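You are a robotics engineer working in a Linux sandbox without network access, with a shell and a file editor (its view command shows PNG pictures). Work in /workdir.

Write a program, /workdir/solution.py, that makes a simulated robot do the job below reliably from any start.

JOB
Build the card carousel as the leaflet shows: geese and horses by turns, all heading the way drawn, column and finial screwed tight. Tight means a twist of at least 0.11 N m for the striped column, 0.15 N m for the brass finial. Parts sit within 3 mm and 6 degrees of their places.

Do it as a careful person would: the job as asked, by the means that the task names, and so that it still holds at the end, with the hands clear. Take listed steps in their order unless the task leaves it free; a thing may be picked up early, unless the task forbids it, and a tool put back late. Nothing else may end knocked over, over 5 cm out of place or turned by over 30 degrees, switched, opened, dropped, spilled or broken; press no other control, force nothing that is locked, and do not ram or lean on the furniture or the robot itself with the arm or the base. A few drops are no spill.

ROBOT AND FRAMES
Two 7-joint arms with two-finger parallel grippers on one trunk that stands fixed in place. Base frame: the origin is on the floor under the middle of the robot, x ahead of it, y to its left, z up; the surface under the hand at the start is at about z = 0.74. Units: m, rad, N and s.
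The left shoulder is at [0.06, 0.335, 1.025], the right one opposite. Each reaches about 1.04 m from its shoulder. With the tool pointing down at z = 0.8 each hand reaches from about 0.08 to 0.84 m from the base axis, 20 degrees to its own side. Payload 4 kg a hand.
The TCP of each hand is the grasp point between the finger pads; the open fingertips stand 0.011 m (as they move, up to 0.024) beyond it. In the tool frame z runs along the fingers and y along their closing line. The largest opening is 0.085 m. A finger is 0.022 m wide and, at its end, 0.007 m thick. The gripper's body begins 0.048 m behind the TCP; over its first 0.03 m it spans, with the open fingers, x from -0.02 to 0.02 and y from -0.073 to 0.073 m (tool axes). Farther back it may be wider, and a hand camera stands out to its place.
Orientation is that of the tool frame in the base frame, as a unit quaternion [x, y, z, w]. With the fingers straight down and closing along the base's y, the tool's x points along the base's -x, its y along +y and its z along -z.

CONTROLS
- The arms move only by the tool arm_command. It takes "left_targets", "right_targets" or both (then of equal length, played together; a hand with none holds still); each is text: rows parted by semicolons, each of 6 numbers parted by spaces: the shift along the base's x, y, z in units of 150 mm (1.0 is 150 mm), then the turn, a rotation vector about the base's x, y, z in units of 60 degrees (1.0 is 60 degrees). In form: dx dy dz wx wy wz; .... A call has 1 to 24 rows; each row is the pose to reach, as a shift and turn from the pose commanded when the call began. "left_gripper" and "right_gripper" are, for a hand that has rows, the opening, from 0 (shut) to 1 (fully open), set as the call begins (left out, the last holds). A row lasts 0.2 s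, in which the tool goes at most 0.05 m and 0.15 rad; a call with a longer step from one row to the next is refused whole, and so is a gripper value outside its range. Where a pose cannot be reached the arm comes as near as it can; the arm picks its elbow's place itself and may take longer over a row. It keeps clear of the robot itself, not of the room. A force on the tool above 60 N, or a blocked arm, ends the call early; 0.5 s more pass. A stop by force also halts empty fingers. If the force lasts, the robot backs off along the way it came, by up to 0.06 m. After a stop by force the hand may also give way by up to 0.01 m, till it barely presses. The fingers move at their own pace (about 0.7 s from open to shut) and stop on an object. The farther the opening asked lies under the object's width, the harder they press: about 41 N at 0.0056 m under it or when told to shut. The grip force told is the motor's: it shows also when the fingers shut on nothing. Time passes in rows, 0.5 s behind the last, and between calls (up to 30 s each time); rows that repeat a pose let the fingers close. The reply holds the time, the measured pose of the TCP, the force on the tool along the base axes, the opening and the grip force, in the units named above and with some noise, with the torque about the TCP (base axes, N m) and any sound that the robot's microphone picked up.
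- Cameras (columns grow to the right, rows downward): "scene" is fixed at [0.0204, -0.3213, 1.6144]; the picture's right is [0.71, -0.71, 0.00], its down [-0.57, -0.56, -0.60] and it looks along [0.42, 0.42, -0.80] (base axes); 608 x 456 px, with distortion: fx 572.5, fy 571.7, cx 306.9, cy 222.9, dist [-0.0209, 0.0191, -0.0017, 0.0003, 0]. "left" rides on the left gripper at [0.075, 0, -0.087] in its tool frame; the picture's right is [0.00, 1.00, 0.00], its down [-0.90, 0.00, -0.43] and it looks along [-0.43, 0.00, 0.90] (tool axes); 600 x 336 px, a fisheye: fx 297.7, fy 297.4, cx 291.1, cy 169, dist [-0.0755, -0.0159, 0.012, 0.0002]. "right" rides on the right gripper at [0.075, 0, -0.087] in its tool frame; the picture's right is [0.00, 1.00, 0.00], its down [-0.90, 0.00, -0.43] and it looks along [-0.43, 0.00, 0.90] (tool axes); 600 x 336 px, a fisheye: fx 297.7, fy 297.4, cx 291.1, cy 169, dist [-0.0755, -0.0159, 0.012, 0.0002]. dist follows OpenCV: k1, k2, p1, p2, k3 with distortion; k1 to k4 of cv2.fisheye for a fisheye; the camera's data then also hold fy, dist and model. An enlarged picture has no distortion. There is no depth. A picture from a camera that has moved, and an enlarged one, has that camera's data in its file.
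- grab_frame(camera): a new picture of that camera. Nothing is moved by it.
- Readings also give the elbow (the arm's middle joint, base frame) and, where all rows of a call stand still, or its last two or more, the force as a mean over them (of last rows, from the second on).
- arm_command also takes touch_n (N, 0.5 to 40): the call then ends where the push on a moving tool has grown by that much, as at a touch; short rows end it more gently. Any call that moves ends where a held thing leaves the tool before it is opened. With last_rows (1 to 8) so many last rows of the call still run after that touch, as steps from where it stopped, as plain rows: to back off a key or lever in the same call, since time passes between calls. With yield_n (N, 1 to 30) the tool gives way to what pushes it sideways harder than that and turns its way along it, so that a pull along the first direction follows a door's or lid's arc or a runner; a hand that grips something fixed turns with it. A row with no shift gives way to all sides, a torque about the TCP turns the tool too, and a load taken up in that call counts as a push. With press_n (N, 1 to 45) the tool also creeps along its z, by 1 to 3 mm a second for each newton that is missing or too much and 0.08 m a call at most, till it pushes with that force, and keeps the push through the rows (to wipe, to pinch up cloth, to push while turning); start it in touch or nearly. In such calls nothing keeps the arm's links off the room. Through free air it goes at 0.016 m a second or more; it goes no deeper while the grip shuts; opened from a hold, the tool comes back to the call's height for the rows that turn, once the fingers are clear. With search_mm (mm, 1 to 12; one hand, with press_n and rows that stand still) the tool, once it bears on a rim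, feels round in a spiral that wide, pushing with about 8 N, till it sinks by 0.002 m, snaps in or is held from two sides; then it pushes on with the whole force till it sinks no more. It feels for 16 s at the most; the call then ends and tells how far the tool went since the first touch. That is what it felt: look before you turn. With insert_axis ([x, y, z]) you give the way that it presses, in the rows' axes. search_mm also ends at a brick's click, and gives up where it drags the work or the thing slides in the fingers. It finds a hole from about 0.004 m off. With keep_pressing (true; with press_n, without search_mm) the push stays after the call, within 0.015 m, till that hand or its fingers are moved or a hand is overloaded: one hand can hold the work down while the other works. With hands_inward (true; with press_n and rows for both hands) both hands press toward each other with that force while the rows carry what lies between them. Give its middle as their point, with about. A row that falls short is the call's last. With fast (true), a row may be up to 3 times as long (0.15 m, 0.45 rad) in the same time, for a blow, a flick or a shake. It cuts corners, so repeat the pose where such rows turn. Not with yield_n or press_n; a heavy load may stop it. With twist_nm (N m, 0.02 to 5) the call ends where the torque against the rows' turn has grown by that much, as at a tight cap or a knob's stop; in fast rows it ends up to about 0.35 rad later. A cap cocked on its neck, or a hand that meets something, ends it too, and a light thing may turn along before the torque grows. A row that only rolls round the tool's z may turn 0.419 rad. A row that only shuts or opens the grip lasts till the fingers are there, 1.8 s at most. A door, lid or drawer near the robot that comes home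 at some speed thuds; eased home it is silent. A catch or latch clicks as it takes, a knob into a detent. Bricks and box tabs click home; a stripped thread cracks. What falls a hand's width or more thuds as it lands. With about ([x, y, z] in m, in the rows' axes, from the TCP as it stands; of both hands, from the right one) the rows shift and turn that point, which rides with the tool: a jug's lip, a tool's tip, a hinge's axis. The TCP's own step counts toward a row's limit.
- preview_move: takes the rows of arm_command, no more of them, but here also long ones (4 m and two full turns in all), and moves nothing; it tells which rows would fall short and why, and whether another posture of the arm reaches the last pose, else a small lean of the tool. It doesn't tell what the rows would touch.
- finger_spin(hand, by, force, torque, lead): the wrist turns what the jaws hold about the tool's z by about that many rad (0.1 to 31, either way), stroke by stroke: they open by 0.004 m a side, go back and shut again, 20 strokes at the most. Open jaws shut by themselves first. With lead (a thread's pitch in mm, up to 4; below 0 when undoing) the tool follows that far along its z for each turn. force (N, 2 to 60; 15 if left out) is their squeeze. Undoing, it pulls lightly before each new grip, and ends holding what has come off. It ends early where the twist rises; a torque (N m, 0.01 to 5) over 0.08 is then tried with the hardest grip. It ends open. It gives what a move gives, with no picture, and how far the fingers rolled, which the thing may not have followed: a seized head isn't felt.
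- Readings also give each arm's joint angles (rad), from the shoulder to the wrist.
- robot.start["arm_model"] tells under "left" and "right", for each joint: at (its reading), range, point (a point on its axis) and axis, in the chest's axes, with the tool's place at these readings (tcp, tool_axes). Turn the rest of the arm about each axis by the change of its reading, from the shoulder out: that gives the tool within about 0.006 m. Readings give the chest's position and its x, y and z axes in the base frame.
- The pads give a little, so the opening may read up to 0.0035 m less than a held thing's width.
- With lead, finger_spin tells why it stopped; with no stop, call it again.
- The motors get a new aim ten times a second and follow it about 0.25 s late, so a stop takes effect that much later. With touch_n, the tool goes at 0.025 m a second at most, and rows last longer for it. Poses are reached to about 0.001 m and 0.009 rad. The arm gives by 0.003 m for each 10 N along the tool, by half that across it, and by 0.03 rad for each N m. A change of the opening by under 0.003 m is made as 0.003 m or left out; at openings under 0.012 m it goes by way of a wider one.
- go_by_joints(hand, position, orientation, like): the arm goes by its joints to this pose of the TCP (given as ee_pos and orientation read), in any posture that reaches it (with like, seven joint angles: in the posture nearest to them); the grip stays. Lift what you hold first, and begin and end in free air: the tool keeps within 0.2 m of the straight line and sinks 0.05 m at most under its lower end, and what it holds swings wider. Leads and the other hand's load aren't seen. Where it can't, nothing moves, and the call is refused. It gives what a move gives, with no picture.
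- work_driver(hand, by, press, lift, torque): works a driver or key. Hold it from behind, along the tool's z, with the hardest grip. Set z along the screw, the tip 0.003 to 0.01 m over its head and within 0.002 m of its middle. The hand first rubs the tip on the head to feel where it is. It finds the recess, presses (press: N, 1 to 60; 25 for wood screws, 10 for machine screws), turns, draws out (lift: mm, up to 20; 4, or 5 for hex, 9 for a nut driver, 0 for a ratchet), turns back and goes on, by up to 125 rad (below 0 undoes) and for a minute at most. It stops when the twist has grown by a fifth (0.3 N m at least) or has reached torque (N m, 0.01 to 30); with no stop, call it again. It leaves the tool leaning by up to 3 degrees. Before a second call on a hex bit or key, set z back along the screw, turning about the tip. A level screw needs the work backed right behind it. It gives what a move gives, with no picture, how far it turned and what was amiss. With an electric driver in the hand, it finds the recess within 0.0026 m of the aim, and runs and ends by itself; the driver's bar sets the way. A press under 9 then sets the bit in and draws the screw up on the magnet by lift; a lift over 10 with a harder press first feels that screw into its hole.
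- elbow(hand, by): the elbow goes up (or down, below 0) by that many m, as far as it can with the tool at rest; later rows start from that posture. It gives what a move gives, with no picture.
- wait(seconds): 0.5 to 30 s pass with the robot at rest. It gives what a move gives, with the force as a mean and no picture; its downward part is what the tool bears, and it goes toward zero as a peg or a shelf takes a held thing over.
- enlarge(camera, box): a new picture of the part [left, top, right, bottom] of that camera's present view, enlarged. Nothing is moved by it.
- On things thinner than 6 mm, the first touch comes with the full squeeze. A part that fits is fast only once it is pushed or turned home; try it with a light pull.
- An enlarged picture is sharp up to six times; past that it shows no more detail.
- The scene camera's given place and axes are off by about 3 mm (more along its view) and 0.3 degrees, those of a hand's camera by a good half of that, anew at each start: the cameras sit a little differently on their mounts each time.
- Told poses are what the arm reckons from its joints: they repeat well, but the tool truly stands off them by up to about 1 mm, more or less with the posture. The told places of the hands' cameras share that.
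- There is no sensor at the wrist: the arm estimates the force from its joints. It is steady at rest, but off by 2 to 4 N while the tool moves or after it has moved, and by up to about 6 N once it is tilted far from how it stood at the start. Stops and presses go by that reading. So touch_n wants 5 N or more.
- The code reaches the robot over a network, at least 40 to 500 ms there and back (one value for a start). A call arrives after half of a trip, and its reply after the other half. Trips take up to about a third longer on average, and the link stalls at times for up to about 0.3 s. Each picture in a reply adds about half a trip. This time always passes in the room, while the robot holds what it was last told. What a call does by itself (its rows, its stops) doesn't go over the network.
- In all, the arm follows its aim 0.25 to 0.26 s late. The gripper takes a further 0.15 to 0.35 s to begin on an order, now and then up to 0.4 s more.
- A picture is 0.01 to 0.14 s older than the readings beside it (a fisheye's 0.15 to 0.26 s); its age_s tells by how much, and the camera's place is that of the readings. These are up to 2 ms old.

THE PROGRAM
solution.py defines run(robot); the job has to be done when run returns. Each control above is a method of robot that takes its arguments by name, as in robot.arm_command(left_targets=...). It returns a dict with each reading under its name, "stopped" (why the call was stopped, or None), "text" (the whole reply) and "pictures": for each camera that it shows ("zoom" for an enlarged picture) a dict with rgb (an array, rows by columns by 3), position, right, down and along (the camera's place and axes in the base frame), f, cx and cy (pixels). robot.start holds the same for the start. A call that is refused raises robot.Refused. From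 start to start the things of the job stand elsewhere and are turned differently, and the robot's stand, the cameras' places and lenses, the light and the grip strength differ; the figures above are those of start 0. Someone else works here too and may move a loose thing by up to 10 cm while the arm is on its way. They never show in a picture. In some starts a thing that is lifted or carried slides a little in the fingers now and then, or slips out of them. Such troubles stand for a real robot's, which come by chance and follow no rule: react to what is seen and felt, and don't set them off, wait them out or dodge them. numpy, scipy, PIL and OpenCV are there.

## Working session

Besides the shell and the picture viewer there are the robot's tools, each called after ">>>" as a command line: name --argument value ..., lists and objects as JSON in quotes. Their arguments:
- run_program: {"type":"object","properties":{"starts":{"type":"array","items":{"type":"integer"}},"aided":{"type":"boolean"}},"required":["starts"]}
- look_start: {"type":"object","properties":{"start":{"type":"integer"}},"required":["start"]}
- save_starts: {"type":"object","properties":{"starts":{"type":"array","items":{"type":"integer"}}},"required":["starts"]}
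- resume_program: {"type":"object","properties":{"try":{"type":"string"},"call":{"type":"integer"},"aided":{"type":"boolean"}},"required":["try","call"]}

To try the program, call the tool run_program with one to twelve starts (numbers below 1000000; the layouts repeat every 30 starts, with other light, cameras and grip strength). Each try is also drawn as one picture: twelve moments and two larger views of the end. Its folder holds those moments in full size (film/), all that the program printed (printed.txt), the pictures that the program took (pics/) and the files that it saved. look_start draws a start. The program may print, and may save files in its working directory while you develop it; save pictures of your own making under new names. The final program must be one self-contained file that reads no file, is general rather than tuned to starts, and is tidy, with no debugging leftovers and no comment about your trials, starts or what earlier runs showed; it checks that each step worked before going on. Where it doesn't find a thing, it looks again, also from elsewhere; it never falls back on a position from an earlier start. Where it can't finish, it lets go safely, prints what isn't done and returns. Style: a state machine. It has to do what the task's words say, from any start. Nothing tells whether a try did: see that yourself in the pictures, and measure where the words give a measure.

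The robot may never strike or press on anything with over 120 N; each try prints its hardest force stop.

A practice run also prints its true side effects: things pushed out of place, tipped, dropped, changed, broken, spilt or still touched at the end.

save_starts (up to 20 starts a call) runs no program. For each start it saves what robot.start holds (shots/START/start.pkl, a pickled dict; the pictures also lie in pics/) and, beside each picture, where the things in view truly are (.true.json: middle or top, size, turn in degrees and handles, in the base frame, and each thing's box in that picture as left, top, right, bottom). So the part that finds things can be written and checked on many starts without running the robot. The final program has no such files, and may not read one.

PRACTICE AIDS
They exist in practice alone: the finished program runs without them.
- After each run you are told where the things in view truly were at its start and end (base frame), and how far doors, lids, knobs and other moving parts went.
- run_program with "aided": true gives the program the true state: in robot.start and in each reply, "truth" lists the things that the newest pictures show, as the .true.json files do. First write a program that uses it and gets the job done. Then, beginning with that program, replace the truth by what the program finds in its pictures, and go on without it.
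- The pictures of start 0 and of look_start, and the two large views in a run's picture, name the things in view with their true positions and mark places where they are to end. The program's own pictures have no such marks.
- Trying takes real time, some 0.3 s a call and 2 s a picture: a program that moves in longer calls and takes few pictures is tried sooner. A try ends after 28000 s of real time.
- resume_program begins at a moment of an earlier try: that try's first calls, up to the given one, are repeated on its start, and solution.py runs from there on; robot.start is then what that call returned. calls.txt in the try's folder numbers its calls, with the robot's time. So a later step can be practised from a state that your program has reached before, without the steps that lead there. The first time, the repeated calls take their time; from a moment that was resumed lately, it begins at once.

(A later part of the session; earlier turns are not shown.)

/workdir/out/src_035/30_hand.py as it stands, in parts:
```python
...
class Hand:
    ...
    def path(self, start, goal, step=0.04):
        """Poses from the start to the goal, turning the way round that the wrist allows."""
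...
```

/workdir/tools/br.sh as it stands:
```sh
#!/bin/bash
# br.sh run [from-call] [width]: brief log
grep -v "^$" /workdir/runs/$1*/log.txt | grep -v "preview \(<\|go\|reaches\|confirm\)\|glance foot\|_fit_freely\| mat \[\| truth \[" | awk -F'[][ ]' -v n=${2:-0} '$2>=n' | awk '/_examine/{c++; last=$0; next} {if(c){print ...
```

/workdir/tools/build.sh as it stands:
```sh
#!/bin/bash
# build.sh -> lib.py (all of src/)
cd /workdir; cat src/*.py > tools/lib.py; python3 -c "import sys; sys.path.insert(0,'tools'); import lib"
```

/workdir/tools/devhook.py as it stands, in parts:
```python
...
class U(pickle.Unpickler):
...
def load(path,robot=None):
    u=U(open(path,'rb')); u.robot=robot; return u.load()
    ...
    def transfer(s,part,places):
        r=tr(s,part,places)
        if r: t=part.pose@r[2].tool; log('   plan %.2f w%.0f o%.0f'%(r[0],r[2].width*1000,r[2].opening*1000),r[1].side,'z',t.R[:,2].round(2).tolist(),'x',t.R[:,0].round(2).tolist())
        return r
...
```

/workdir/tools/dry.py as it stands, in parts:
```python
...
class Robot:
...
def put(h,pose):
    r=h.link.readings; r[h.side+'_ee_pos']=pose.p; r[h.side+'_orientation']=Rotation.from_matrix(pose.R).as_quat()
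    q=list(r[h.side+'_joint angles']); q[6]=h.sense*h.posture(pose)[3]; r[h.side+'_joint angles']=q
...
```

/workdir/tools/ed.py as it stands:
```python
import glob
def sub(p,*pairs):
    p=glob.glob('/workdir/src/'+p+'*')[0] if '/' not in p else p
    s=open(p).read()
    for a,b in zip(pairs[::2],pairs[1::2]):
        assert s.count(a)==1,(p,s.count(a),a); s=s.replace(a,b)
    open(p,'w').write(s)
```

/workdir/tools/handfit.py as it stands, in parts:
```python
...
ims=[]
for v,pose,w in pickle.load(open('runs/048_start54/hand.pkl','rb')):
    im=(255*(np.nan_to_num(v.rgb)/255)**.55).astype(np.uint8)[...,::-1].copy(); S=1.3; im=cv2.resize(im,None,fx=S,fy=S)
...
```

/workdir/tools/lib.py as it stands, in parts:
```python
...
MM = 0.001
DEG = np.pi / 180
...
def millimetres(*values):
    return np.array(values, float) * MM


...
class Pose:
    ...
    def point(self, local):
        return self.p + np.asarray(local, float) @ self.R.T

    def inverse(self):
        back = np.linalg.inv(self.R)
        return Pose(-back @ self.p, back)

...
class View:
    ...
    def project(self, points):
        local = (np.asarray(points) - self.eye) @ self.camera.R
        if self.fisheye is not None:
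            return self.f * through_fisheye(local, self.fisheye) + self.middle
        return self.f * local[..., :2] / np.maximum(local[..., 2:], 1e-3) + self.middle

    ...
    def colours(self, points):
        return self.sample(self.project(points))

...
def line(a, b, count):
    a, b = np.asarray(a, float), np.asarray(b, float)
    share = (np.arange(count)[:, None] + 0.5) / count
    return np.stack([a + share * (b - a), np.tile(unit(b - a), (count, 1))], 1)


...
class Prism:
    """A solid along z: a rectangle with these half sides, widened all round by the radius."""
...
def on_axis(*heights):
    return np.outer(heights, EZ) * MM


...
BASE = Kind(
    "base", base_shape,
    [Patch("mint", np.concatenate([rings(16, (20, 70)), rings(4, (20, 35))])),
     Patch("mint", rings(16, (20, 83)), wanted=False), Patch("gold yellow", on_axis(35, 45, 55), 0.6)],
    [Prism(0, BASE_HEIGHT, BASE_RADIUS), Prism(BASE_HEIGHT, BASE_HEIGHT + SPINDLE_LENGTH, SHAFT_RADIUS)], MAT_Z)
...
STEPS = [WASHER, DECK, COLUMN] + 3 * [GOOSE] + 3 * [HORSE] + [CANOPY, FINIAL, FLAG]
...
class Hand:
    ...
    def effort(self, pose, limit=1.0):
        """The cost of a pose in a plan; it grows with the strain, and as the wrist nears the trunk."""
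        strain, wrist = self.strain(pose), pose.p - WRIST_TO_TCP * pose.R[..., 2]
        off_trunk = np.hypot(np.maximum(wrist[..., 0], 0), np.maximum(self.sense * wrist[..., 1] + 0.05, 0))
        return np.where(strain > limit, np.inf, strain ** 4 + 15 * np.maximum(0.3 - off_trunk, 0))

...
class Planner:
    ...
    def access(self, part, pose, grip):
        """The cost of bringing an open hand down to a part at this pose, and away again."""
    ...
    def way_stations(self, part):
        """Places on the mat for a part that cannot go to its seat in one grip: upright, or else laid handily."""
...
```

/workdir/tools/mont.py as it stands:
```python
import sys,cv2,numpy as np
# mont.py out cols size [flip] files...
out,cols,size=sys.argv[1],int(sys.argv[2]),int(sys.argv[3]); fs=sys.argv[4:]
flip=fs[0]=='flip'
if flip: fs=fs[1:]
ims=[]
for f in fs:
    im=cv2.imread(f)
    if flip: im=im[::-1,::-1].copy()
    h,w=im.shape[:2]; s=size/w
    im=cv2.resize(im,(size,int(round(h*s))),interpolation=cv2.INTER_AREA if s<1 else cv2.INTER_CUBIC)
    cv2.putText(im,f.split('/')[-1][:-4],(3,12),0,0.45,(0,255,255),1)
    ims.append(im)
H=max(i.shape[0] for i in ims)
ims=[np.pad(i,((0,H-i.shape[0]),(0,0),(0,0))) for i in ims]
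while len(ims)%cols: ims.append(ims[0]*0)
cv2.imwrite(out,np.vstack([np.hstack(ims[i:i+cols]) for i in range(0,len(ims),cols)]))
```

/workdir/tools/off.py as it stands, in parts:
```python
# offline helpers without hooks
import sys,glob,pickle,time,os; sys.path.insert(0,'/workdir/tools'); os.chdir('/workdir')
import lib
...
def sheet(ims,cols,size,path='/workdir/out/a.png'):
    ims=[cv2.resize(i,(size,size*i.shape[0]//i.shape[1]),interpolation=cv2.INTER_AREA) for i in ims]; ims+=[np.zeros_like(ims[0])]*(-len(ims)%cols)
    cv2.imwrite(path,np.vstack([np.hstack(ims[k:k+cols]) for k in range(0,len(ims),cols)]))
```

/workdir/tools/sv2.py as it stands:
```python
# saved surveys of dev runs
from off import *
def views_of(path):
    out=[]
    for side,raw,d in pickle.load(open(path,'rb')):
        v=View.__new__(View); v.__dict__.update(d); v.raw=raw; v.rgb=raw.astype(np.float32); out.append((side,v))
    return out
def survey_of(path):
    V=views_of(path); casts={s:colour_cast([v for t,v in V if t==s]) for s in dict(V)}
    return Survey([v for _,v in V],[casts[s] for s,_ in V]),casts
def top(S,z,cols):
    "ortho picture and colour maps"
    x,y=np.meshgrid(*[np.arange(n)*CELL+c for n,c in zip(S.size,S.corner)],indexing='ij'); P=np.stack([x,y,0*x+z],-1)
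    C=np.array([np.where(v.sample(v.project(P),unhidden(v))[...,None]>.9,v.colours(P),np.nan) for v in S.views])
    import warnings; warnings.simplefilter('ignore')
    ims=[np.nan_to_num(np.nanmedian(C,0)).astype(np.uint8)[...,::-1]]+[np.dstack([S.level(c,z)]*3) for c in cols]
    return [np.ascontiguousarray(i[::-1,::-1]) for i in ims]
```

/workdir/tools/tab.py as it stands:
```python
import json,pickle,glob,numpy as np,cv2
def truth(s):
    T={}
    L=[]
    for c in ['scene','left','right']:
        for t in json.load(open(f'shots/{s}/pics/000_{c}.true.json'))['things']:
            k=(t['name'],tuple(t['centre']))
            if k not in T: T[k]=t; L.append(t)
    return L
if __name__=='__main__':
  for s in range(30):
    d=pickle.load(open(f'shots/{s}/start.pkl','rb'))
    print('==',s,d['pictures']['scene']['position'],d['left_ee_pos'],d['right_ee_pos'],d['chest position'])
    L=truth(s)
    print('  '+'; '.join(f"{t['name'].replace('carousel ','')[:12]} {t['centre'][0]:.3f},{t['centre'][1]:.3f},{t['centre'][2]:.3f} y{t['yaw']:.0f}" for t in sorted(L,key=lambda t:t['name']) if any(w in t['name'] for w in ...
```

View /workdir/out/a.png

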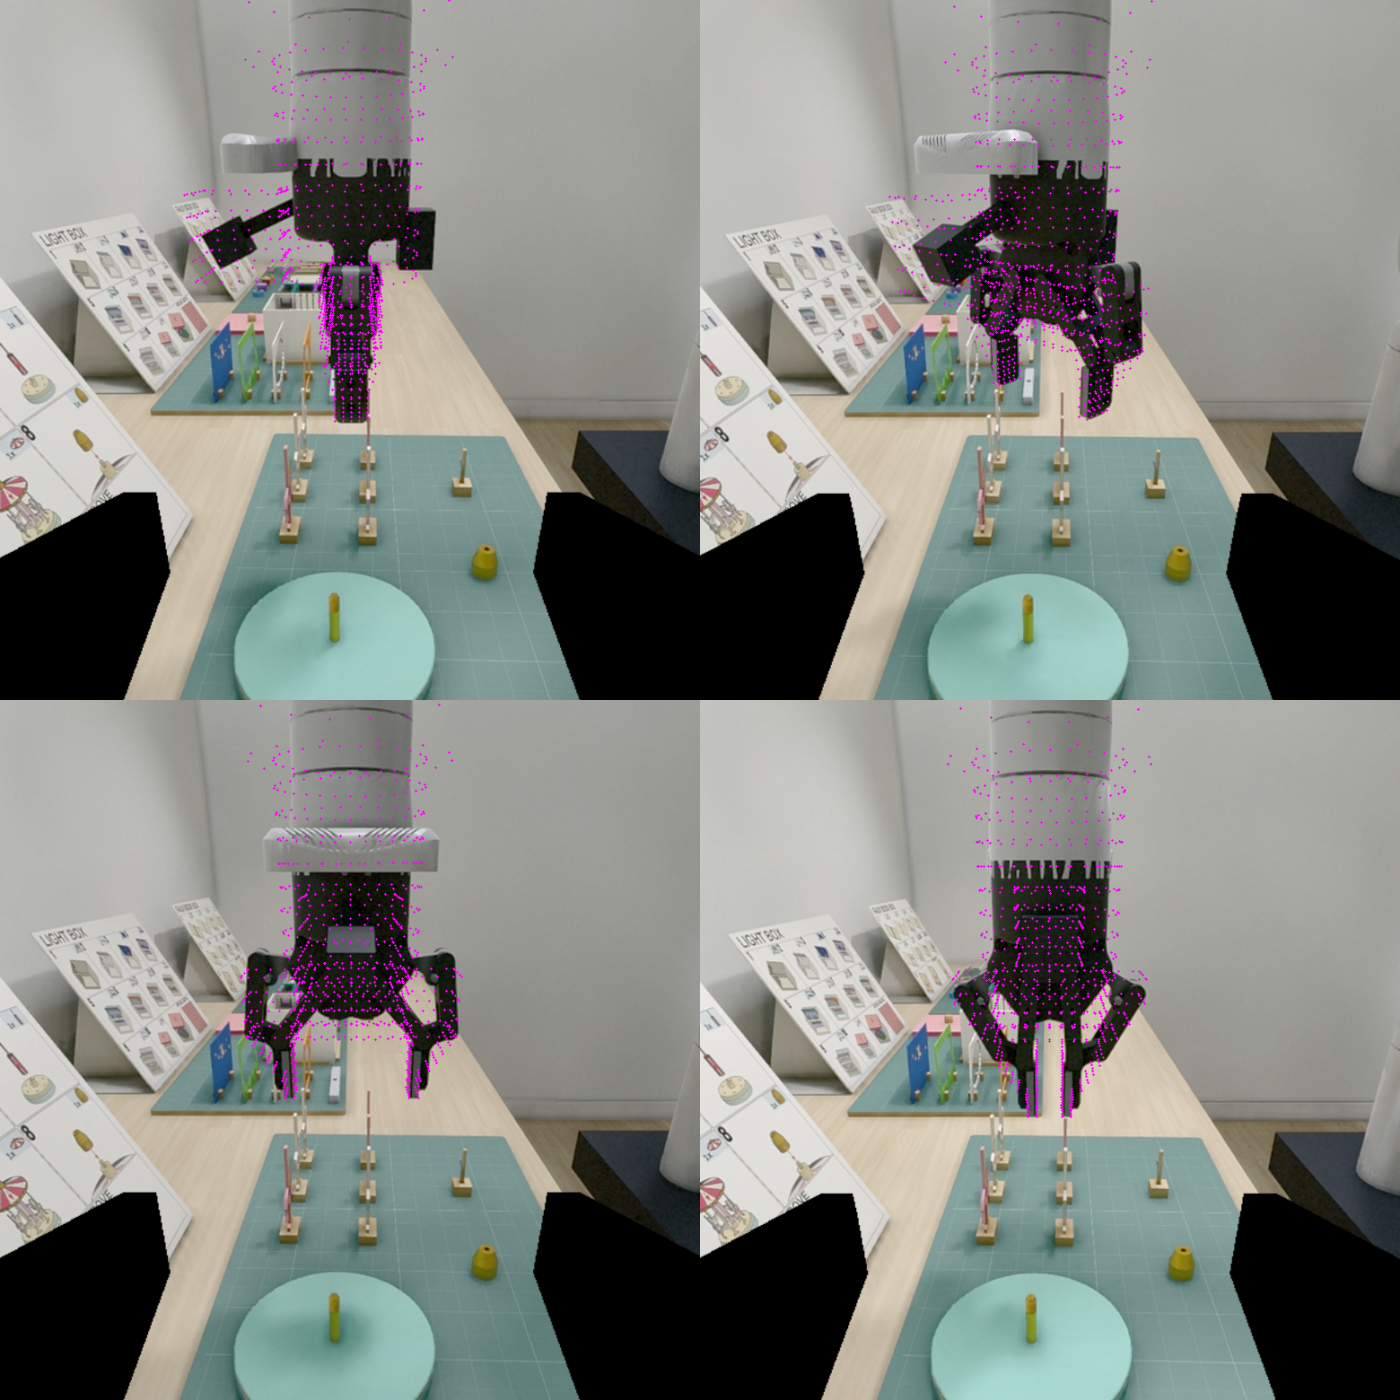

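```bash
cd /workdir && cat > /tmp/w.py <<'E'
import sys; sys.path.insert(0,"/workdir/tools")
from off import *
D=pickle.load(open('runs/048_start54/hand.pkl','rb')); ims=[]
for k,ax,off in((0,0,[0,0,0]),(2,1,[.075,0,0]),(3,1,[-.045,0,0])):
    v,pose,w=D[k]; u,z=np.meshgrid(np.arange(-110,110,.5),np.arange(-240,30,.5)); P=np.zeros(u.shape+(3,)); P[...,ax]=u*MM; P[...,2]=z*MM
    im=(255*(np.nan_to_num(v.colours(pose.point(P+off)))/255)**.5).astype(np.uint8)[...,::-1].copy()
    for a in range(-100,110,20): cv2.line(im,(2*(a+110),0),(2*(a+110),540),(0,160,255),1); cv2.putText(im,str(a),(2*(a+110)-14,535),0,.35,(0,0,255))
    for a in range(-240,30,20): cv2.line(im,(0,2*(a+240)),(440,2*(a+240)),(0,160,255),1); cv2.putText(im,str(a),(0,2*(a+240)),0,.35,(0,0,255))
    ims.append(im)
cv2.imwrite('out/a.png',np.hstack(ims))
E
python3 /tmp/w.py
```

```text
(no output)
```

View /workdir/out/a.png

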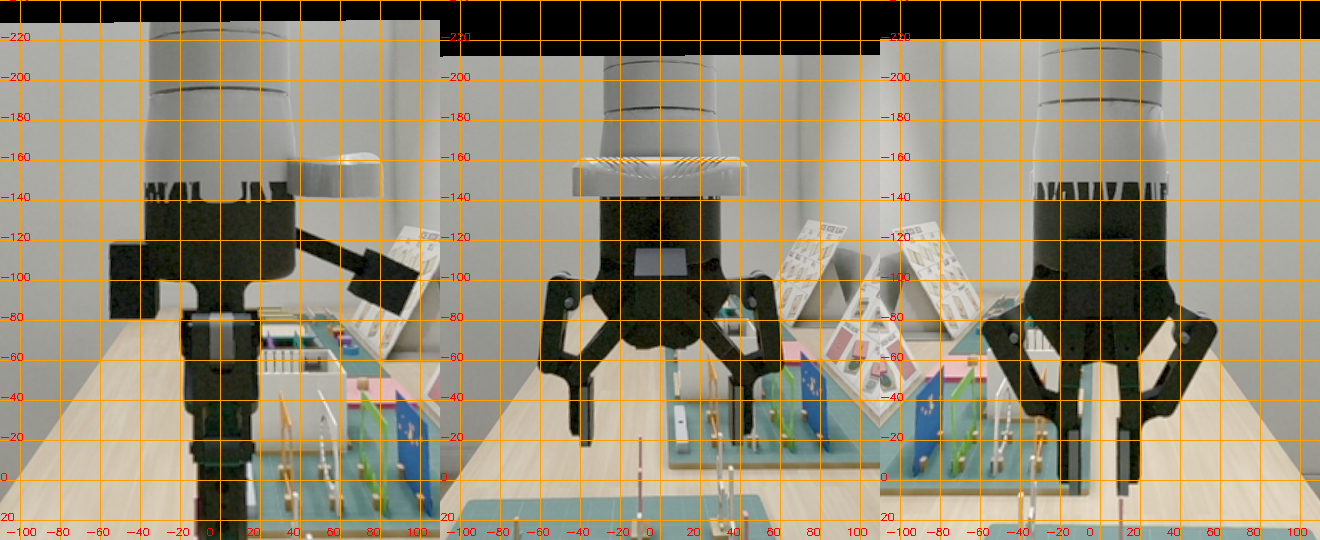

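```bash
cd /workdir && cat > /tmp/e.py <<'E'
import sys; sys.path.insert(0,'/workdir/tools')
from ed import sub
sub('30_hand','''    return links + [Prism(-78 * MM, -37 * MM, half=millimetres(20, 38)), Prism(-200 * MM, -78 * MM, 45 * MM),
                    Prism(-130 * MM, -78 * MM, half=millimetres(28, 25), x=72 * MM), Prism(-360 * MM, -200 * MM, 60 * MM)]
''','''    boxes = [Prism(low, high, half=half, x=x) for low, high, x, *half in millimetres(
        (-78, -37, 0, 20, 38), (-120, -80, -43, 13, 18), (-126, -80, 68, 32, 16), (-180, -140, 58, 25, 46))]
    return links + boxes + [Prism(-240 * MM, -78 * MM, 39 * MM), Prism(-360 * MM, -240 * MM, 60 * MM)]
''')
E
python3 /tmp/e.py; bash tools/build.sh
cat tools/dry.py | head -60; bash tools/br.sh 046_start58 | grep -v "{'\|preview" | sed -n '18,34p'; grep "preview [a-z]*" runs/046_start58/log.txt | tail -3 | cut -c1-250; ls runs/046_start58/state* | sed -n '12,20p'
```

```text
# planner feasibility on the true layouts (previews stubbed)
import sys,time,pickle; sys.path.insert(0,'/workdir/tools')
from lib import *
from tab import truth
import glob
def leaflets():
    L={}
    for s in range(30):
        for t in truth(s):
            if 'leaflet' in t['name']: L[s]=t
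    for f in glob.glob('runs/01[56]_*/survey.pkl'):
        for o in pickle.load(open(f,'rb')):
            for t in o['truth']:
                if 'leaflet' in t['name']: L[int(f[-13:-11])%30]=t
    return L
import os
if not os.path.exists('out/leaflets.pkl'): pickle.dump(leaflets(),open('out/leaflets.pkl','wb'))
LF=pickle.load(open('out/leaflets.pkl','rb'))
class Robot:
    def __init__(s,n): s.start=pickle.load(open(f'shots/{n}/start.pkl','rb'))
def put(h,pose):
    r=h.link.readings; r[h.side+'_ee_pos']=pose.p; r[h.side+'_orientation']=Rotation.from_matrix(pose.R).as_quat()
    q=list(r[h.side+'_joint angles']); q[6]=h.sense*h.posture(pose)[3]; r[h.side+'_joint angles']=q
WORST=[0]
def follow(h,way,step=0):
    WORST[0]=max(WORST[0],h.strain(way).max()); put(h,way[-1])
Hand.can_follow=lambda *a: True
Hand.follow=follow
def setup(n,flip=0,shift=0*EZ):
    job=Job(Robot(n)); room=job.room; T=truth(n); g=lambda w:[t for t in T if t['name'].split()[-1]==w]
    b=g('base')[0]; yaw=(b['yaw']+90)*DEG
    room.mat=Pose(at_height(b['centre'],MAT_Z)-0.055*heading(yaw)).spun(yaw)
    l=LF.get(n,dict(centre=np.array(b['centre'])+[0.28,0,0],yaw=-90)); ly=(l['yaw']+90)*DEG
    room.leaflet=Pose(at_height(l['centre'],TABLE_Z)-0.0975*heading(ly)).spun(ly)
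    room.move_carousel(Pose(at_height(b['centre'],0)+shift))
    for kind in dict.fromkeys(STEPS):
        for part,t in zip(room.loose(kind),g(kind.name)):
            part.pose=Pose(at_height(t['centre'],kind.rests[0])).spun(t['yaw']*DEG)
            if kind is FLAG: part.pose=part.pose@Pose(-0.0115*EX)
            if kind is COLUMN and t['tilt']>45: part.pose=Pose(t['centre']).spun(t['yaw']*DEG+flip*np.pi)@LAID@Pose(-kind.middle)
        if len(g(kind.name))<len(room.loose(kind)): print('missing',kind.name)
    room.holders=[Pose(at_height(p.pose.p,MAT_Z)) for p in room.parts if p.pose and p.kind in (WASHER,GOOSE,HORSE,FLAG)]
    for h in job.hands: put(h,h.rest)
    return job
class V: pass
def views(job,part,size):
    a=job.planner.viewpoint(job.hands,part.middle,size,part)
    if not a: return ' NOVIEW'
    job.pilot.travel(a[1],a[2]); v=V(); v.eye=(a[2]@CAMERA).p
    b=job.planner.viewpoint([a[1]],part.middle,size,part,v)
    if not b: return ' NOVIEW2'
    job.pilot.travel(b[1],b[2]); ang=np.arccos(unit(v.eye-part.middle)@unit((b[2]@CAMERA).p-part.middle))/DEG
    return ' ang%.0f'%ang if ang<30 else ''
def one(n,rng,shift=0*EZ,kinds=STEPS):
    job=setup(n%30,n//30,shift); room,pl=job.room,job.planner; out='%2d'%n; t0=time.process_time()
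    for kind in kinds:
        c=[p for p in room.loose(kind) if p.pose]; WORST[0]=0
        if not c: continue
        part=min(c,key=lambda p:level_distance(p.pose.p,room.carousel.p)); out+=' |'+kind.name[:3]
        try:
[71] plan 0.36 w32 o44 right z [0.0, 0.0, -1.0] x [0.71, 0.71, 0.0]
[74] f016_washer_last_look sup 1.00 p [380.5 144.1 757. ] loc [0.2 0.1 0. ] rot [0. 0. 0.] TRUE d[-0. -0. 0.] tilt 0 yaw -90.0 (est lean 0.0 yaw 0)
[80] f017_washer_locate_carousel sup 0.71 p [582.2 45.1 749. ] loc [-2.8 -1.9 0. ] rot [0. 0. 0.] 
[81] f018_washer_measure_mouth sup 0.92 p [581.2 44.8 812. ] loc [1. -0.2 0. ] rot [0. 0. 0.] 
[83] f019_washer_measure_load sup 1.00 p [580.8 45.2 837. ] loc [-0. -0.1 -0.4] rot [-0.3 -0.2 0. ] TRUE d[0. 1. 0.] tilt 0 yaw 120.0 (est lean 0.2 yaw -150)
[94] f020_washer_locate_carousel sup 0.56 p [580.7 46. 749. ] loc [-0.4 1.2 0. ] rot [0. 0. 0.] 
[98] f021_washer_inspect sup 0.88 p [581.2 45.5 769. ] loc [-0.2 0.7 0. ] rot [0. 0. 0.] TRUE d[1. 1. 0.] tilt 0 yaw 120.0 (est lean 0.0 yaw -150)
[103] f023_deck_examine sup 0.99 p [373.2 300.6 749. ] loc [-1.8 3.6 -0. ] rot [0. 0. 20.2] TRUE d[-0. -1. 0.] tilt 0 yaw -10.0 (est lean 0.0 yaw 20) (x1)
[103] plan 0.44 w30 o42 left z [-0.07, -0.16, -0.98] x [-0.41, -0.89, 0.17]
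[106] f025_deck_last_look sup 0.95 p [373.4 300. 749. ] loc [-0. -0.7 0. ] rot [0. 0. 0.] TRUE d[-0. -0. 0.] tilt 0 yaw -10.0 (est lean 0.0 yaw 20)
[112] f026_deck_locate_carousel sup 0.65 p [582.3 47. 749. ] loc [1.6 1. 0. ] rot [0. 0. 0.] 
[113] f027_deck_measure_mouth sup 0.86 p [582.2 47.5 812. ] loc [0.4 -0.4 0. ] rot [0. 0. -0.] 
[116] f028_deck_measure_load sup 0.97 p [583.2 48.8 836.9] loc [-0.2 -0.7 -0.6] rot [0.1 0. -0. ] TRUE d[-1. -2. 0.] tilt 0 yaw 120.0 (est lean 0.1 yaw -210)
[127] f029_deck_locate_carousel sup 0.99 p [582.5 46. 773. ] loc [-1. 1.1 0. ] rot [0. 0. 0.1] 
[131] f030_deck_inspect sup 0.97 p [583.1 46.3 773. ] loc [-0.4 -0.5 0. ] rot [0. 0. 0.] TRUE d[-1. -0. 0.] tilt 0 yaw 120.0 (est lean 0.0 yaw -210)
[135] f032_column_examine sup 0.88 p [736. 71.2 754.8] loc [4.7 13. 8.8] rot [9.9 0.1 0. ] TRUE d[-0. -2. 0.] tilt 90 yaw 176.0 (est lean 90.1 yaw 86) (x1)
[135] !! TROUBLE no hand can get at the column
runs/046_start58/state_0197.pkl
runs/046_start58/state_0216.pkl
runs/046_start58/state_0226.pkl
runs/046_start58/state_0234.pkl
runs/046_start58/state_0235.pkl
runs/046_start58/state_0271.pkl
runs/046_start58/state_0282.pkl
runs/046_start58/state_0283.pkl
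runs/046_start58/state_0317.pkl
```

```bash
cd /workdir && sed -n '60,100p' tools/dry.py; cat > tools/offjob.py <<'E'
# loads a saved state for offline planning (previews stubbed)
import sys,os; sys.path.insert(0,'/workdir/tools'); os.chdir('/workdir')
from dry import *
KINDS={k.name:k for k in [BASE]+STEPS}
np.set_printoptions(precision=1,suppress=True,linewidth=200)
class U(pickle.Unpickler):
    def persistent_load(s,i): return KINDS[i[1]] if i[0]=='kind' else Robot(0)
def job_of(path):
    j=U(open('runs/'+path,'rb')).load(); j.link.readings=Robot(0).start
    for h in j.hands: put(h,h.rest)
    return j
E
cat > /tmp/t.py <<'E'
import sys; sys.path.insert(0,'/workdir/tools')
from offjob import *
j=job_of('046_start58/state_0234.pkl'); print(j.state); r=j.room; p=j.part
print(r.leaflet.p*1000,r.leaflet.yaw/DEG,p.pose.p*1000,p.pose.R[:,2],r.leaflet.inverse().point(p.pose.point(on_axis(0,78,131)))*1000, r.mat.inverse().point(p.pose.point(on_axis(0,78,131)))*1000)
for g in p.kind.lying_grips:
    t=p.pose@g.tool; a=j.planner.access(p,p.pose,g); e=[float(h.effort(t)) for h in j.hands]
    if a<np.inf: print('%.2f'%a,np.round(e,1),g.width,g.opening,round(g.dislike,2),t.R[:,2].round(2),t.R[:,0].round(2))
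print(j.planner.transfer(p,j.planner.way_stations(p)))
E
python3 /tmp/t.py | tail -40; awk -F'[][ ]' '$2==135' runs/046_start58/log.txt | cut -c1-200 | head
```

```text
        try:
          for k in range(4):
            out+=views(job,part,kind.size)
            direct=not part.lying and pl.transfer(part,room.seats(kind))
            places=room.seats(kind) if direct else pl.way_stations(part)
            plan=direct or pl.transfer(part,places)
            if not plan: out+=' NOPLAN'; break
            c,h,grip=plan; job.pilot.travel(h,over(part.pose@grip.tool,grip.opening,part.top)); put(h,(part.pose@grip.tool).shifted(HOVER*EZ)); job.link.readings[h.side+'_width']=grip.width
            place=pl.place(h,part,grip,places)[1]; out+=' %s%.1f'%(h.side[0]+'R'*(kind is COLUMN and grip.width<.01)+'N'*(grip.opening-grip.width<.007),c)
            room.load=Load(h,part,grip,None)
            if direct:
                s=pl.sighting((place@grip.tool).R,at_height(room.carousel.p,kind.mouth))
                if not s: out+=' NOSIGHT'
                else: job.pilot.travel(h,s[1])
                job.pilot.travel(h,(place@grip.tool).shifted((kind.mouth-kind.seat+HOVER)*EZ))
                if kind is FLAG and abs(wrap(place.yaw-room.mat.yaw+np.pi/2))>.01: out+=' off%.0f'%(wrap(place.yaw-room.mat.yaw+np.pi/2)/DEG)
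            else: out+='^' if place.lean<1 else '_'; job.pilot.travel(h,(place@grip.tool).shifted(HOVER*EZ))
            part.pose=place; room.load=None; job.link.readings[h.side+'_width']=grip.opening; put(h,over(place@grip.tool,grip.opening,part.top))
            if direct:
                room.add_to_carousel(part,place)
                if kind.twist and not pl.turning([part],-STROKE-SNUG): out+=' NOTURN'
                out+=views(job,part,kind.size); break
        except Trouble as t: out+=' !'+str(t); room.load=None
        if WORST[0]>1.02: out+=' HIGH%.2f'%WORST[0]
        if kind is DECK: room.carousel=room.carousel.spun(rng.uniform(0,1.05))
    print(out,'%.0fs'%(time.process_time()-t0),flush=True)
if __name__=='__main__':
  rng=np.random.default_rng(0)
  for n in map(int,sys.argv[1:]) if sys.argv[1:] else range(60): one(n,rng)
State.RECOVER
[747.  93. 740.] -2.9999999999999916 [736.   71.2 754.8] [ 0.1  1.  -0. ] [[ -9.8 -22.3  14.8]
 [ -8.6  55.7  14.6]
 [ -7.7 108.7  14.5]] [[245.   60.2   5.8]
 [250.3 138.1   5.6]
 [253.9 190.9   5.5]]
None
[135 356s]    f032_column_examine sup 0.88 p [736.   71.2 754.8] loc [ 4.7 13.   8.8] rot [9.9 0.1 0. ] TRUE d[-0. -2.  0.] tilt 90 yaw 176.0 (est lean 90.1 yaw 86)
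[135 357s]    f033_column_fit_freely sup 0.87 p [736.   71.2 754.8] loc [-0.  0. -0.] rot [-0. -0.  0.] TRUE d[-0. -2.  0.] tilt 90 yaw 176.0 (est lean 90.1 yaw 86)
[135 357s] == PICK column 2 t=274 previews 99
[135 357s] !! TROUBLE no hand can get at the column
[135 357s] == RECOVER column 2 t=274 previews 99
```

```bash
cd /workdir && python3 - <<'E'
import pickle,glob
for f in sorted(glob.glob('runs/046_start58/truth*.pkl'))[:1]:
    for t in pickle.load(open(f,'rb')):
        if 'leaflet' in t['name'] or 'column' in t['name']: print(t)
E
grep " mat \[" runs/046_start58/log.txt | cut -c1-90 | head -3; python3 tools/mont.py out/a.png 1 1100 runs/046_start58/f032*.jpg
```

```text
{'name': 'striped column', 'centre': [0.74, 0.135, 0.755], 'size': [0.03, 0.03, 0.131], 'yaw': 176.0, 'tilt': 90, 'foot_top_z': [0.734, 0.775]}
{'name': 'carousel leaflet', 'centre': [0.845, 0.084, 0.873], 'size': [0.42, 0.193, 0.265], 'yaw': -94.0, 'tilt': 0, 'foot_top_z': [0.74, 1.005]}
[20 46s]    mat [493.  11. 749.] 0 leaflet [753.  95. 740.] -5 base [547.  13. 780.]; wash
[41 95s]    mat [493.  11. 749.] 0 leaflet [753.  95. 740.] -5 base [585.  45. 780.]; wash
[67 160s]    mat [491.  11. 749.] 0 leaflet [747.  93. 740.] -3 base [585.  47. 780.]; was
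```

View /workdir/out/a.png

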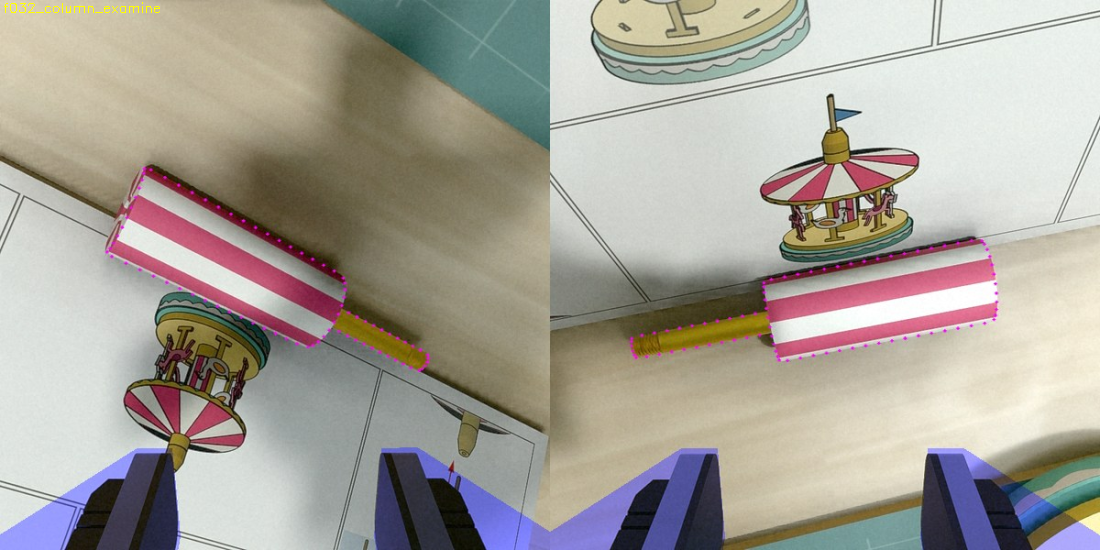

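```bash
cd /workdir && bash tools/br.sh 046_start55 132 200 | grep -v "{'\|==" | head -24; echo; bash tools/br.sh 046_start55 537 200 | grep -v "{'\|==" | head -8;  echo; bash tools/br.sh 046_start56 552 200 | grep -v "{'\|==" | head -5; echo; bash tools/br.sh 046_start57 248 200 | grep -v "{'\|==" | head -7; echo;  bash tools/br.sh 046_start59 93 200 | grep -v "{'\|==" | head -8; ls runs/046_start5[5679]/views*
```

```text
[132] DROP deck [463.6 -97. 823.8]
[135] !! TROUBLE the right arm did not get through: the held thing left the tool (injected)
[156] TRUTH [([0.515, -0.025, 0.849], 77.0, 2), ([0.462, -0.098, 0.836], -177.0, 1), ([0.456, -0.107, 0.777], -175.0, 12)]
[168] f036_deck_examine sup 0.21 p [462.1 -145. 753.6] loc [8.1 14.1 4.6] rot [20.3 -14. -13.7] TRUE d[-6. 43. 12.] tilt 12 yaw -175.0 (est lean 24.6 yaw 28) (x6)
[168] !! TROUBLE the deck is not in sight
[187] TRUTH [([0.456, -0.107, 0.777], -175.0, 12)]
[199] f045_deck_examine sup 0.15 p [411.4 -130.2 737.4] loc [9.4 -7. -11.6] rot [6.6 -20.2 27.6] TRUE d[48. 26. 27.] tilt 12 yaw -175.0 (est lean 21.0 yaw 38) (x6)
[199] !! TROUBLE the deck is not in sight
[218] TRUTH [([0.456, -0.107, 0.777], -175.0, 12)]
[230] f054_deck_examine sup 0.19 p [409.9 -134. 744.6] loc [0.5 -7. -4.4] rot [1.3 -12.6 21.5] TRUE d[48. 29. 20.] tilt 12 yaw -175.0 (est lean 12.6 yaw 61) (x6)
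[230] !! TROUBLE the deck is not in sight
[249] TRUTH [([0.456, -0.107, 0.777], -175.0, 12)]
[263] f063_deck_examine sup 0.98 p [456.3 -104.7 762.3] loc [-1.5 -1.1 13.3] rot [5. -11.2 6.2] TRUE d[1. 0. 2.] tilt 12 yaw -175.0 (est lean 12.2 yaw 37) (x6)
[264] plan -0.34 w30 o42 left z [0.11, 0.18, -0.98] x [0.91, -0.41, 0.03]
[267] f065_deck_last_look sup 0.37 p [457.1 -104.6 762.3] loc [0.7 -0.4 -0.1] rot [-0. -0. -0.1] TRUE d[0. -0. 2.] tilt 12 yaw -175.0 (est lean 12.2 yaw 36)
[273] f066_deck_locate_carousel sup 0.76 p [513.3 -26.4 749. ] loc [0.3 -1.4 0. ] rot [0. 0. 0.] 
[274] f067_deck_measure_mouth sup 0.89 p [514.3 -27. 812. ] loc [-0.7 -1. 0. ] rot [0. 0. 0.] 
[276] f068_deck_measure_load sup 0.92 p [515.4 -27.1 838.7] loc [-0. -0.3 1.1] rot [-0.1 0.1 0. ] TRUE d[-0. 0. 0.] tilt 0 yaw -119.0 (est lean 0.4 yaw -269)
[292] f069_deck_locate_carousel sup 0.47 p [512.7 -26.3 773. ] loc [0.8 1.6 0. ] rot [0. 0. -0.3] 
[296] f070_deck_inspect sup 0.64 p [513.3 -27.6 773. ] loc [-1.3 -0.6 0. ] rot [0. 0. -0.1] TRUE d[-0. 1. 0.] tilt 0 yaw -120.0 (est lean 0.0 yaw -269)
[301] f074_column_examine sup 0.70 p [614.9 41.3 747.4] loc [-0.1 0.3 -1.6] rot [-0.2 -0.2 -0. ] TRUE d[1. -1. 1.] tilt 0 yaw -89.0 (est lean 0.3 yaw -0) (x2)
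[302] plan 0.45 w30 o42 left z [0.0, -0.0, -1.0] x [0.97, -0.26, 0.01]
[304] f076_column_last_look sup 0.62 p [615.5 41.1 747.4] loc [0.6 -0.3 -0. ] rot [0. -0. 0.] TRUE d[1. -0. 1.] tilt 0 yaw -89.0 (est lean 0.3 yaw -0)
[311] f077_column_locate_carousel sup 1.00 p [514. -26.9 773. ] loc [-0.7 -1.3 0. ] rot [0. 0. -0.6] 

[537] DROP horse [495.3 58.8 872. ]
[540] !! TROUBLE the right arm did not get through: the held thing left the tool (injected)
[560] TRUTH [([0.496, 0.058, 0.896], -31.0, 0), ([0.564, -0.024, 0.824], 91.0, 0), ([0.559, -0.4, 0.801], -89.0, 0), ([0.496, 0.058, 0.924], -31.0, 0), ([0.524, 0.104, 0.759], -31.0, 80)]
[601] f175_horse_examine sup 0.36 p [514.8 80.9 743.4] loc [-22.1 6.2 -7. ] rot [18.8 14. 3.6] TRUE d[-7. 11. -31.] tilt 80 yaw -31.0 (est lean 23.4 yaw -269) (x34)
[601] !! TROUBLE the horse is not in sight
[620] TRUTH [([0.524, 0.104, 0.759], -31.0, 80), ([0.564, -0.024, 0.824], 91.0, 0), ([0.559, -0.4, 0.801], -89.0, 0)]
[656] f216_horse_examine sup 0.25 p [485.6 34.5 741.9] loc [8.4 -10.1 -8.5] rot [6.7 -20.3 -32.9] TRUE d[36. 51. -30.] tilt 80 yaw -31.0 (est lean 21.1 yaw -131) (x34)
[656] !! TROUBLE the horse is not in sight

[552] DROP canopy [579.6 32.1 942.8]
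[555] !! TROUBLE the left arm did not get through: the held thing left the tool (injected)
[573] TRUTH [([0.653, 0.185, 0.797], -91.0, 0), ([0.578, 0.033, 0.927], -47.0, 0), ([0.578, 0.033, 0.967], -47.0, 0), ([0.578, 0.026, 0.816], -41.0, 39)]
[591] f130_canopy_examine sup 0.16 p [583.3 -8.5 746.4] loc [8.3 10.5 -2.6] rot [20. -20.2 -0.1] TRUE d[3. 43. 49.] tilt 39 yaw -41.0 (est lean 28.4 yaw 4) (x6)
[591] !! TROUBLE the canopy is not in sight

[248] DROP goose [482.6 -93.2 803.1]
[251] !! TROUBLE the right arm did not get through: the held thing left the tool (injected)
[273] TRUTH [([0.481, -0.09, 0.854], -72.0, 2), ([0.565, -0.289, 0.801], -89.0, 0), ([0.564, -0.214, 0.801], -89.0, 0), ([0.528, -0.061, 0.766], -48.0, 80)]
[308] f088_goose_examine sup 0.74 p [563.9 -138.7 750.4] loc [-2. 4.5 0. ] rot [0. 0. 20.6] TRUE d[0. -75. 0.] tilt 0 yaw -89.0 (est lean 0.0 yaw -89) (x28)
[308] !! TROUBLE the goose is not in sight
[327] TRUTH [([0.528, -0.061, 0.766], -48.0, 80), ([0.565, -0.289, 0.801], -89.0, 0), ([0.564, -0.214, 0.801], -89.0, 0)]
[370] f123_goose_examine sup 0.22 p [479.4 -149.5 744.5] loc [-15.3 3. -5.9] rot [19.6 19.5 26.6] TRUE d[33. 71. -23.] tilt 80 yaw -48.0 (est lean 27.4 yaw -256) (x28)

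[93] DROP deck [537.8 -128.8 847.5]
[96] !! TROUBLE the right arm did not get through: the held thing left the tool (injected)
[117] TRUTH [([0.539, -0.131, 0.907], 2.0, 0), ([0.538, -0.129, 0.86], 2.0, 0), ([0.545, -0.129, 0.772], 2.0, 16)]
[127] f029_deck_examine sup 0.97 p [541.7 -127.7 759.5] loc [-4.9 2.1 10.5] rot [12.1 11.4 1.1] TRUE d[-0. -0. 0.] tilt 16 yaw 2.0 (est lean 16.6 yaw 30) (x4)
[127] plan 0.07 w30 o42 right z [-0.27, 0.08, -0.96] x [0.01, -1.0, -0.09]
[130] f031_deck_last_look sup 0.98 p [541.3 -128.3 759.5] loc [-0.7 -0.3 -0.1] rot [0. -0. -0.] TRUE d[0. 0. 0.] tilt 16 yaw 2.0 (est lean 16.6 yaw 30)
[138] f032_deck_locate_carousel sup 0.82 p [446.6 -72.1 749. ] loc [-2.4 -1.1 0. ] rot [0. 0. 0.] 
[139] f033_deck_measure_mouth sup 0.69 p [447.7 -72.4 812. ] loc [-0.5 1. 0. ] rot [0. 0. -0.] 
runs/046_start55/views1.pkl
runs/046_start55/views10.pkl
runs/046_start55/views11.pkl
runs/046_start55/views12.pkl
runs/046_start55/views2.pkl
runs/046_start55/views3.pkl
runs/046_start55/views4.pkl
runs/046_start55/views5.pkl
runs/046_start55/views6.pkl
runs/046_start55/views7.pkl
runs/046_start55/views8.pkl
runs/046_start55/views9.pkl
runs/046_start56/views1.pkl
runs/046_start56/views10.pkl
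runs/046_start56/views11.pkl
runs/046_start56/views12.pkl
runs/046_start56/views2.pkl
runs/046_start56/views3.pkl
runs/046_start56/views4.pkl
runs/046_start56/views5.pkl
runs/046_start56/views6.pkl
runs/046_start56/views7.pkl
runs/046_start56/views8.pkl
runs/046_start56/views9.pkl
runs/046_start57/views1.pkl
runs/046_start57/views10.pkl
runs/046_start57/views2.pkl
runs/046_start57/views3.pkl
runs/046_start57/views4.pkl
runs/046_start57/views5.pkl
runs/046_start57/views6.pkl
runs/046_start57/views7.pkl
runs/046_start57/views8.pkl
runs/046_start57/views9.pkl
runs/046_start59/views1.pkl
runs/046_start59/views2.pkl
runs/046_start59/views3.pkl
runs/046_start59/views4.pkl
```

```bash
cd /workdir && cat > /tmp/t.py <<'E'
import sys; sys.path.insert(0,'/workdir/tools')
from sv2 import *
ims=[]
for f,c in(('55/views3',(.456,-.107,.777)),('55/views8',(.524,.104,.759)),('56/views4',(.578,.026,.816)),('57/views2',(.528,-.061,.766))):
    V=views_of('runs/046_start%s.pkl'%f); V=sorted(V,key=lambda sv:np.linalg.norm(sv[1].project(np.array(c))-[300,130]))[:4]
    for s,v in V:
        u=v.project(np.array(c)); ims.append(cv2.resize(cv2.getRectSubPix(v.raw,(150,150),tuple(map(float,u)))[...,::-1].copy(),(330,330),interpolation=cv2.INTER_CUBIC))
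sheet(ims,4,330)
E
python3 /tmp/t.py
```

```text
(no output)
```

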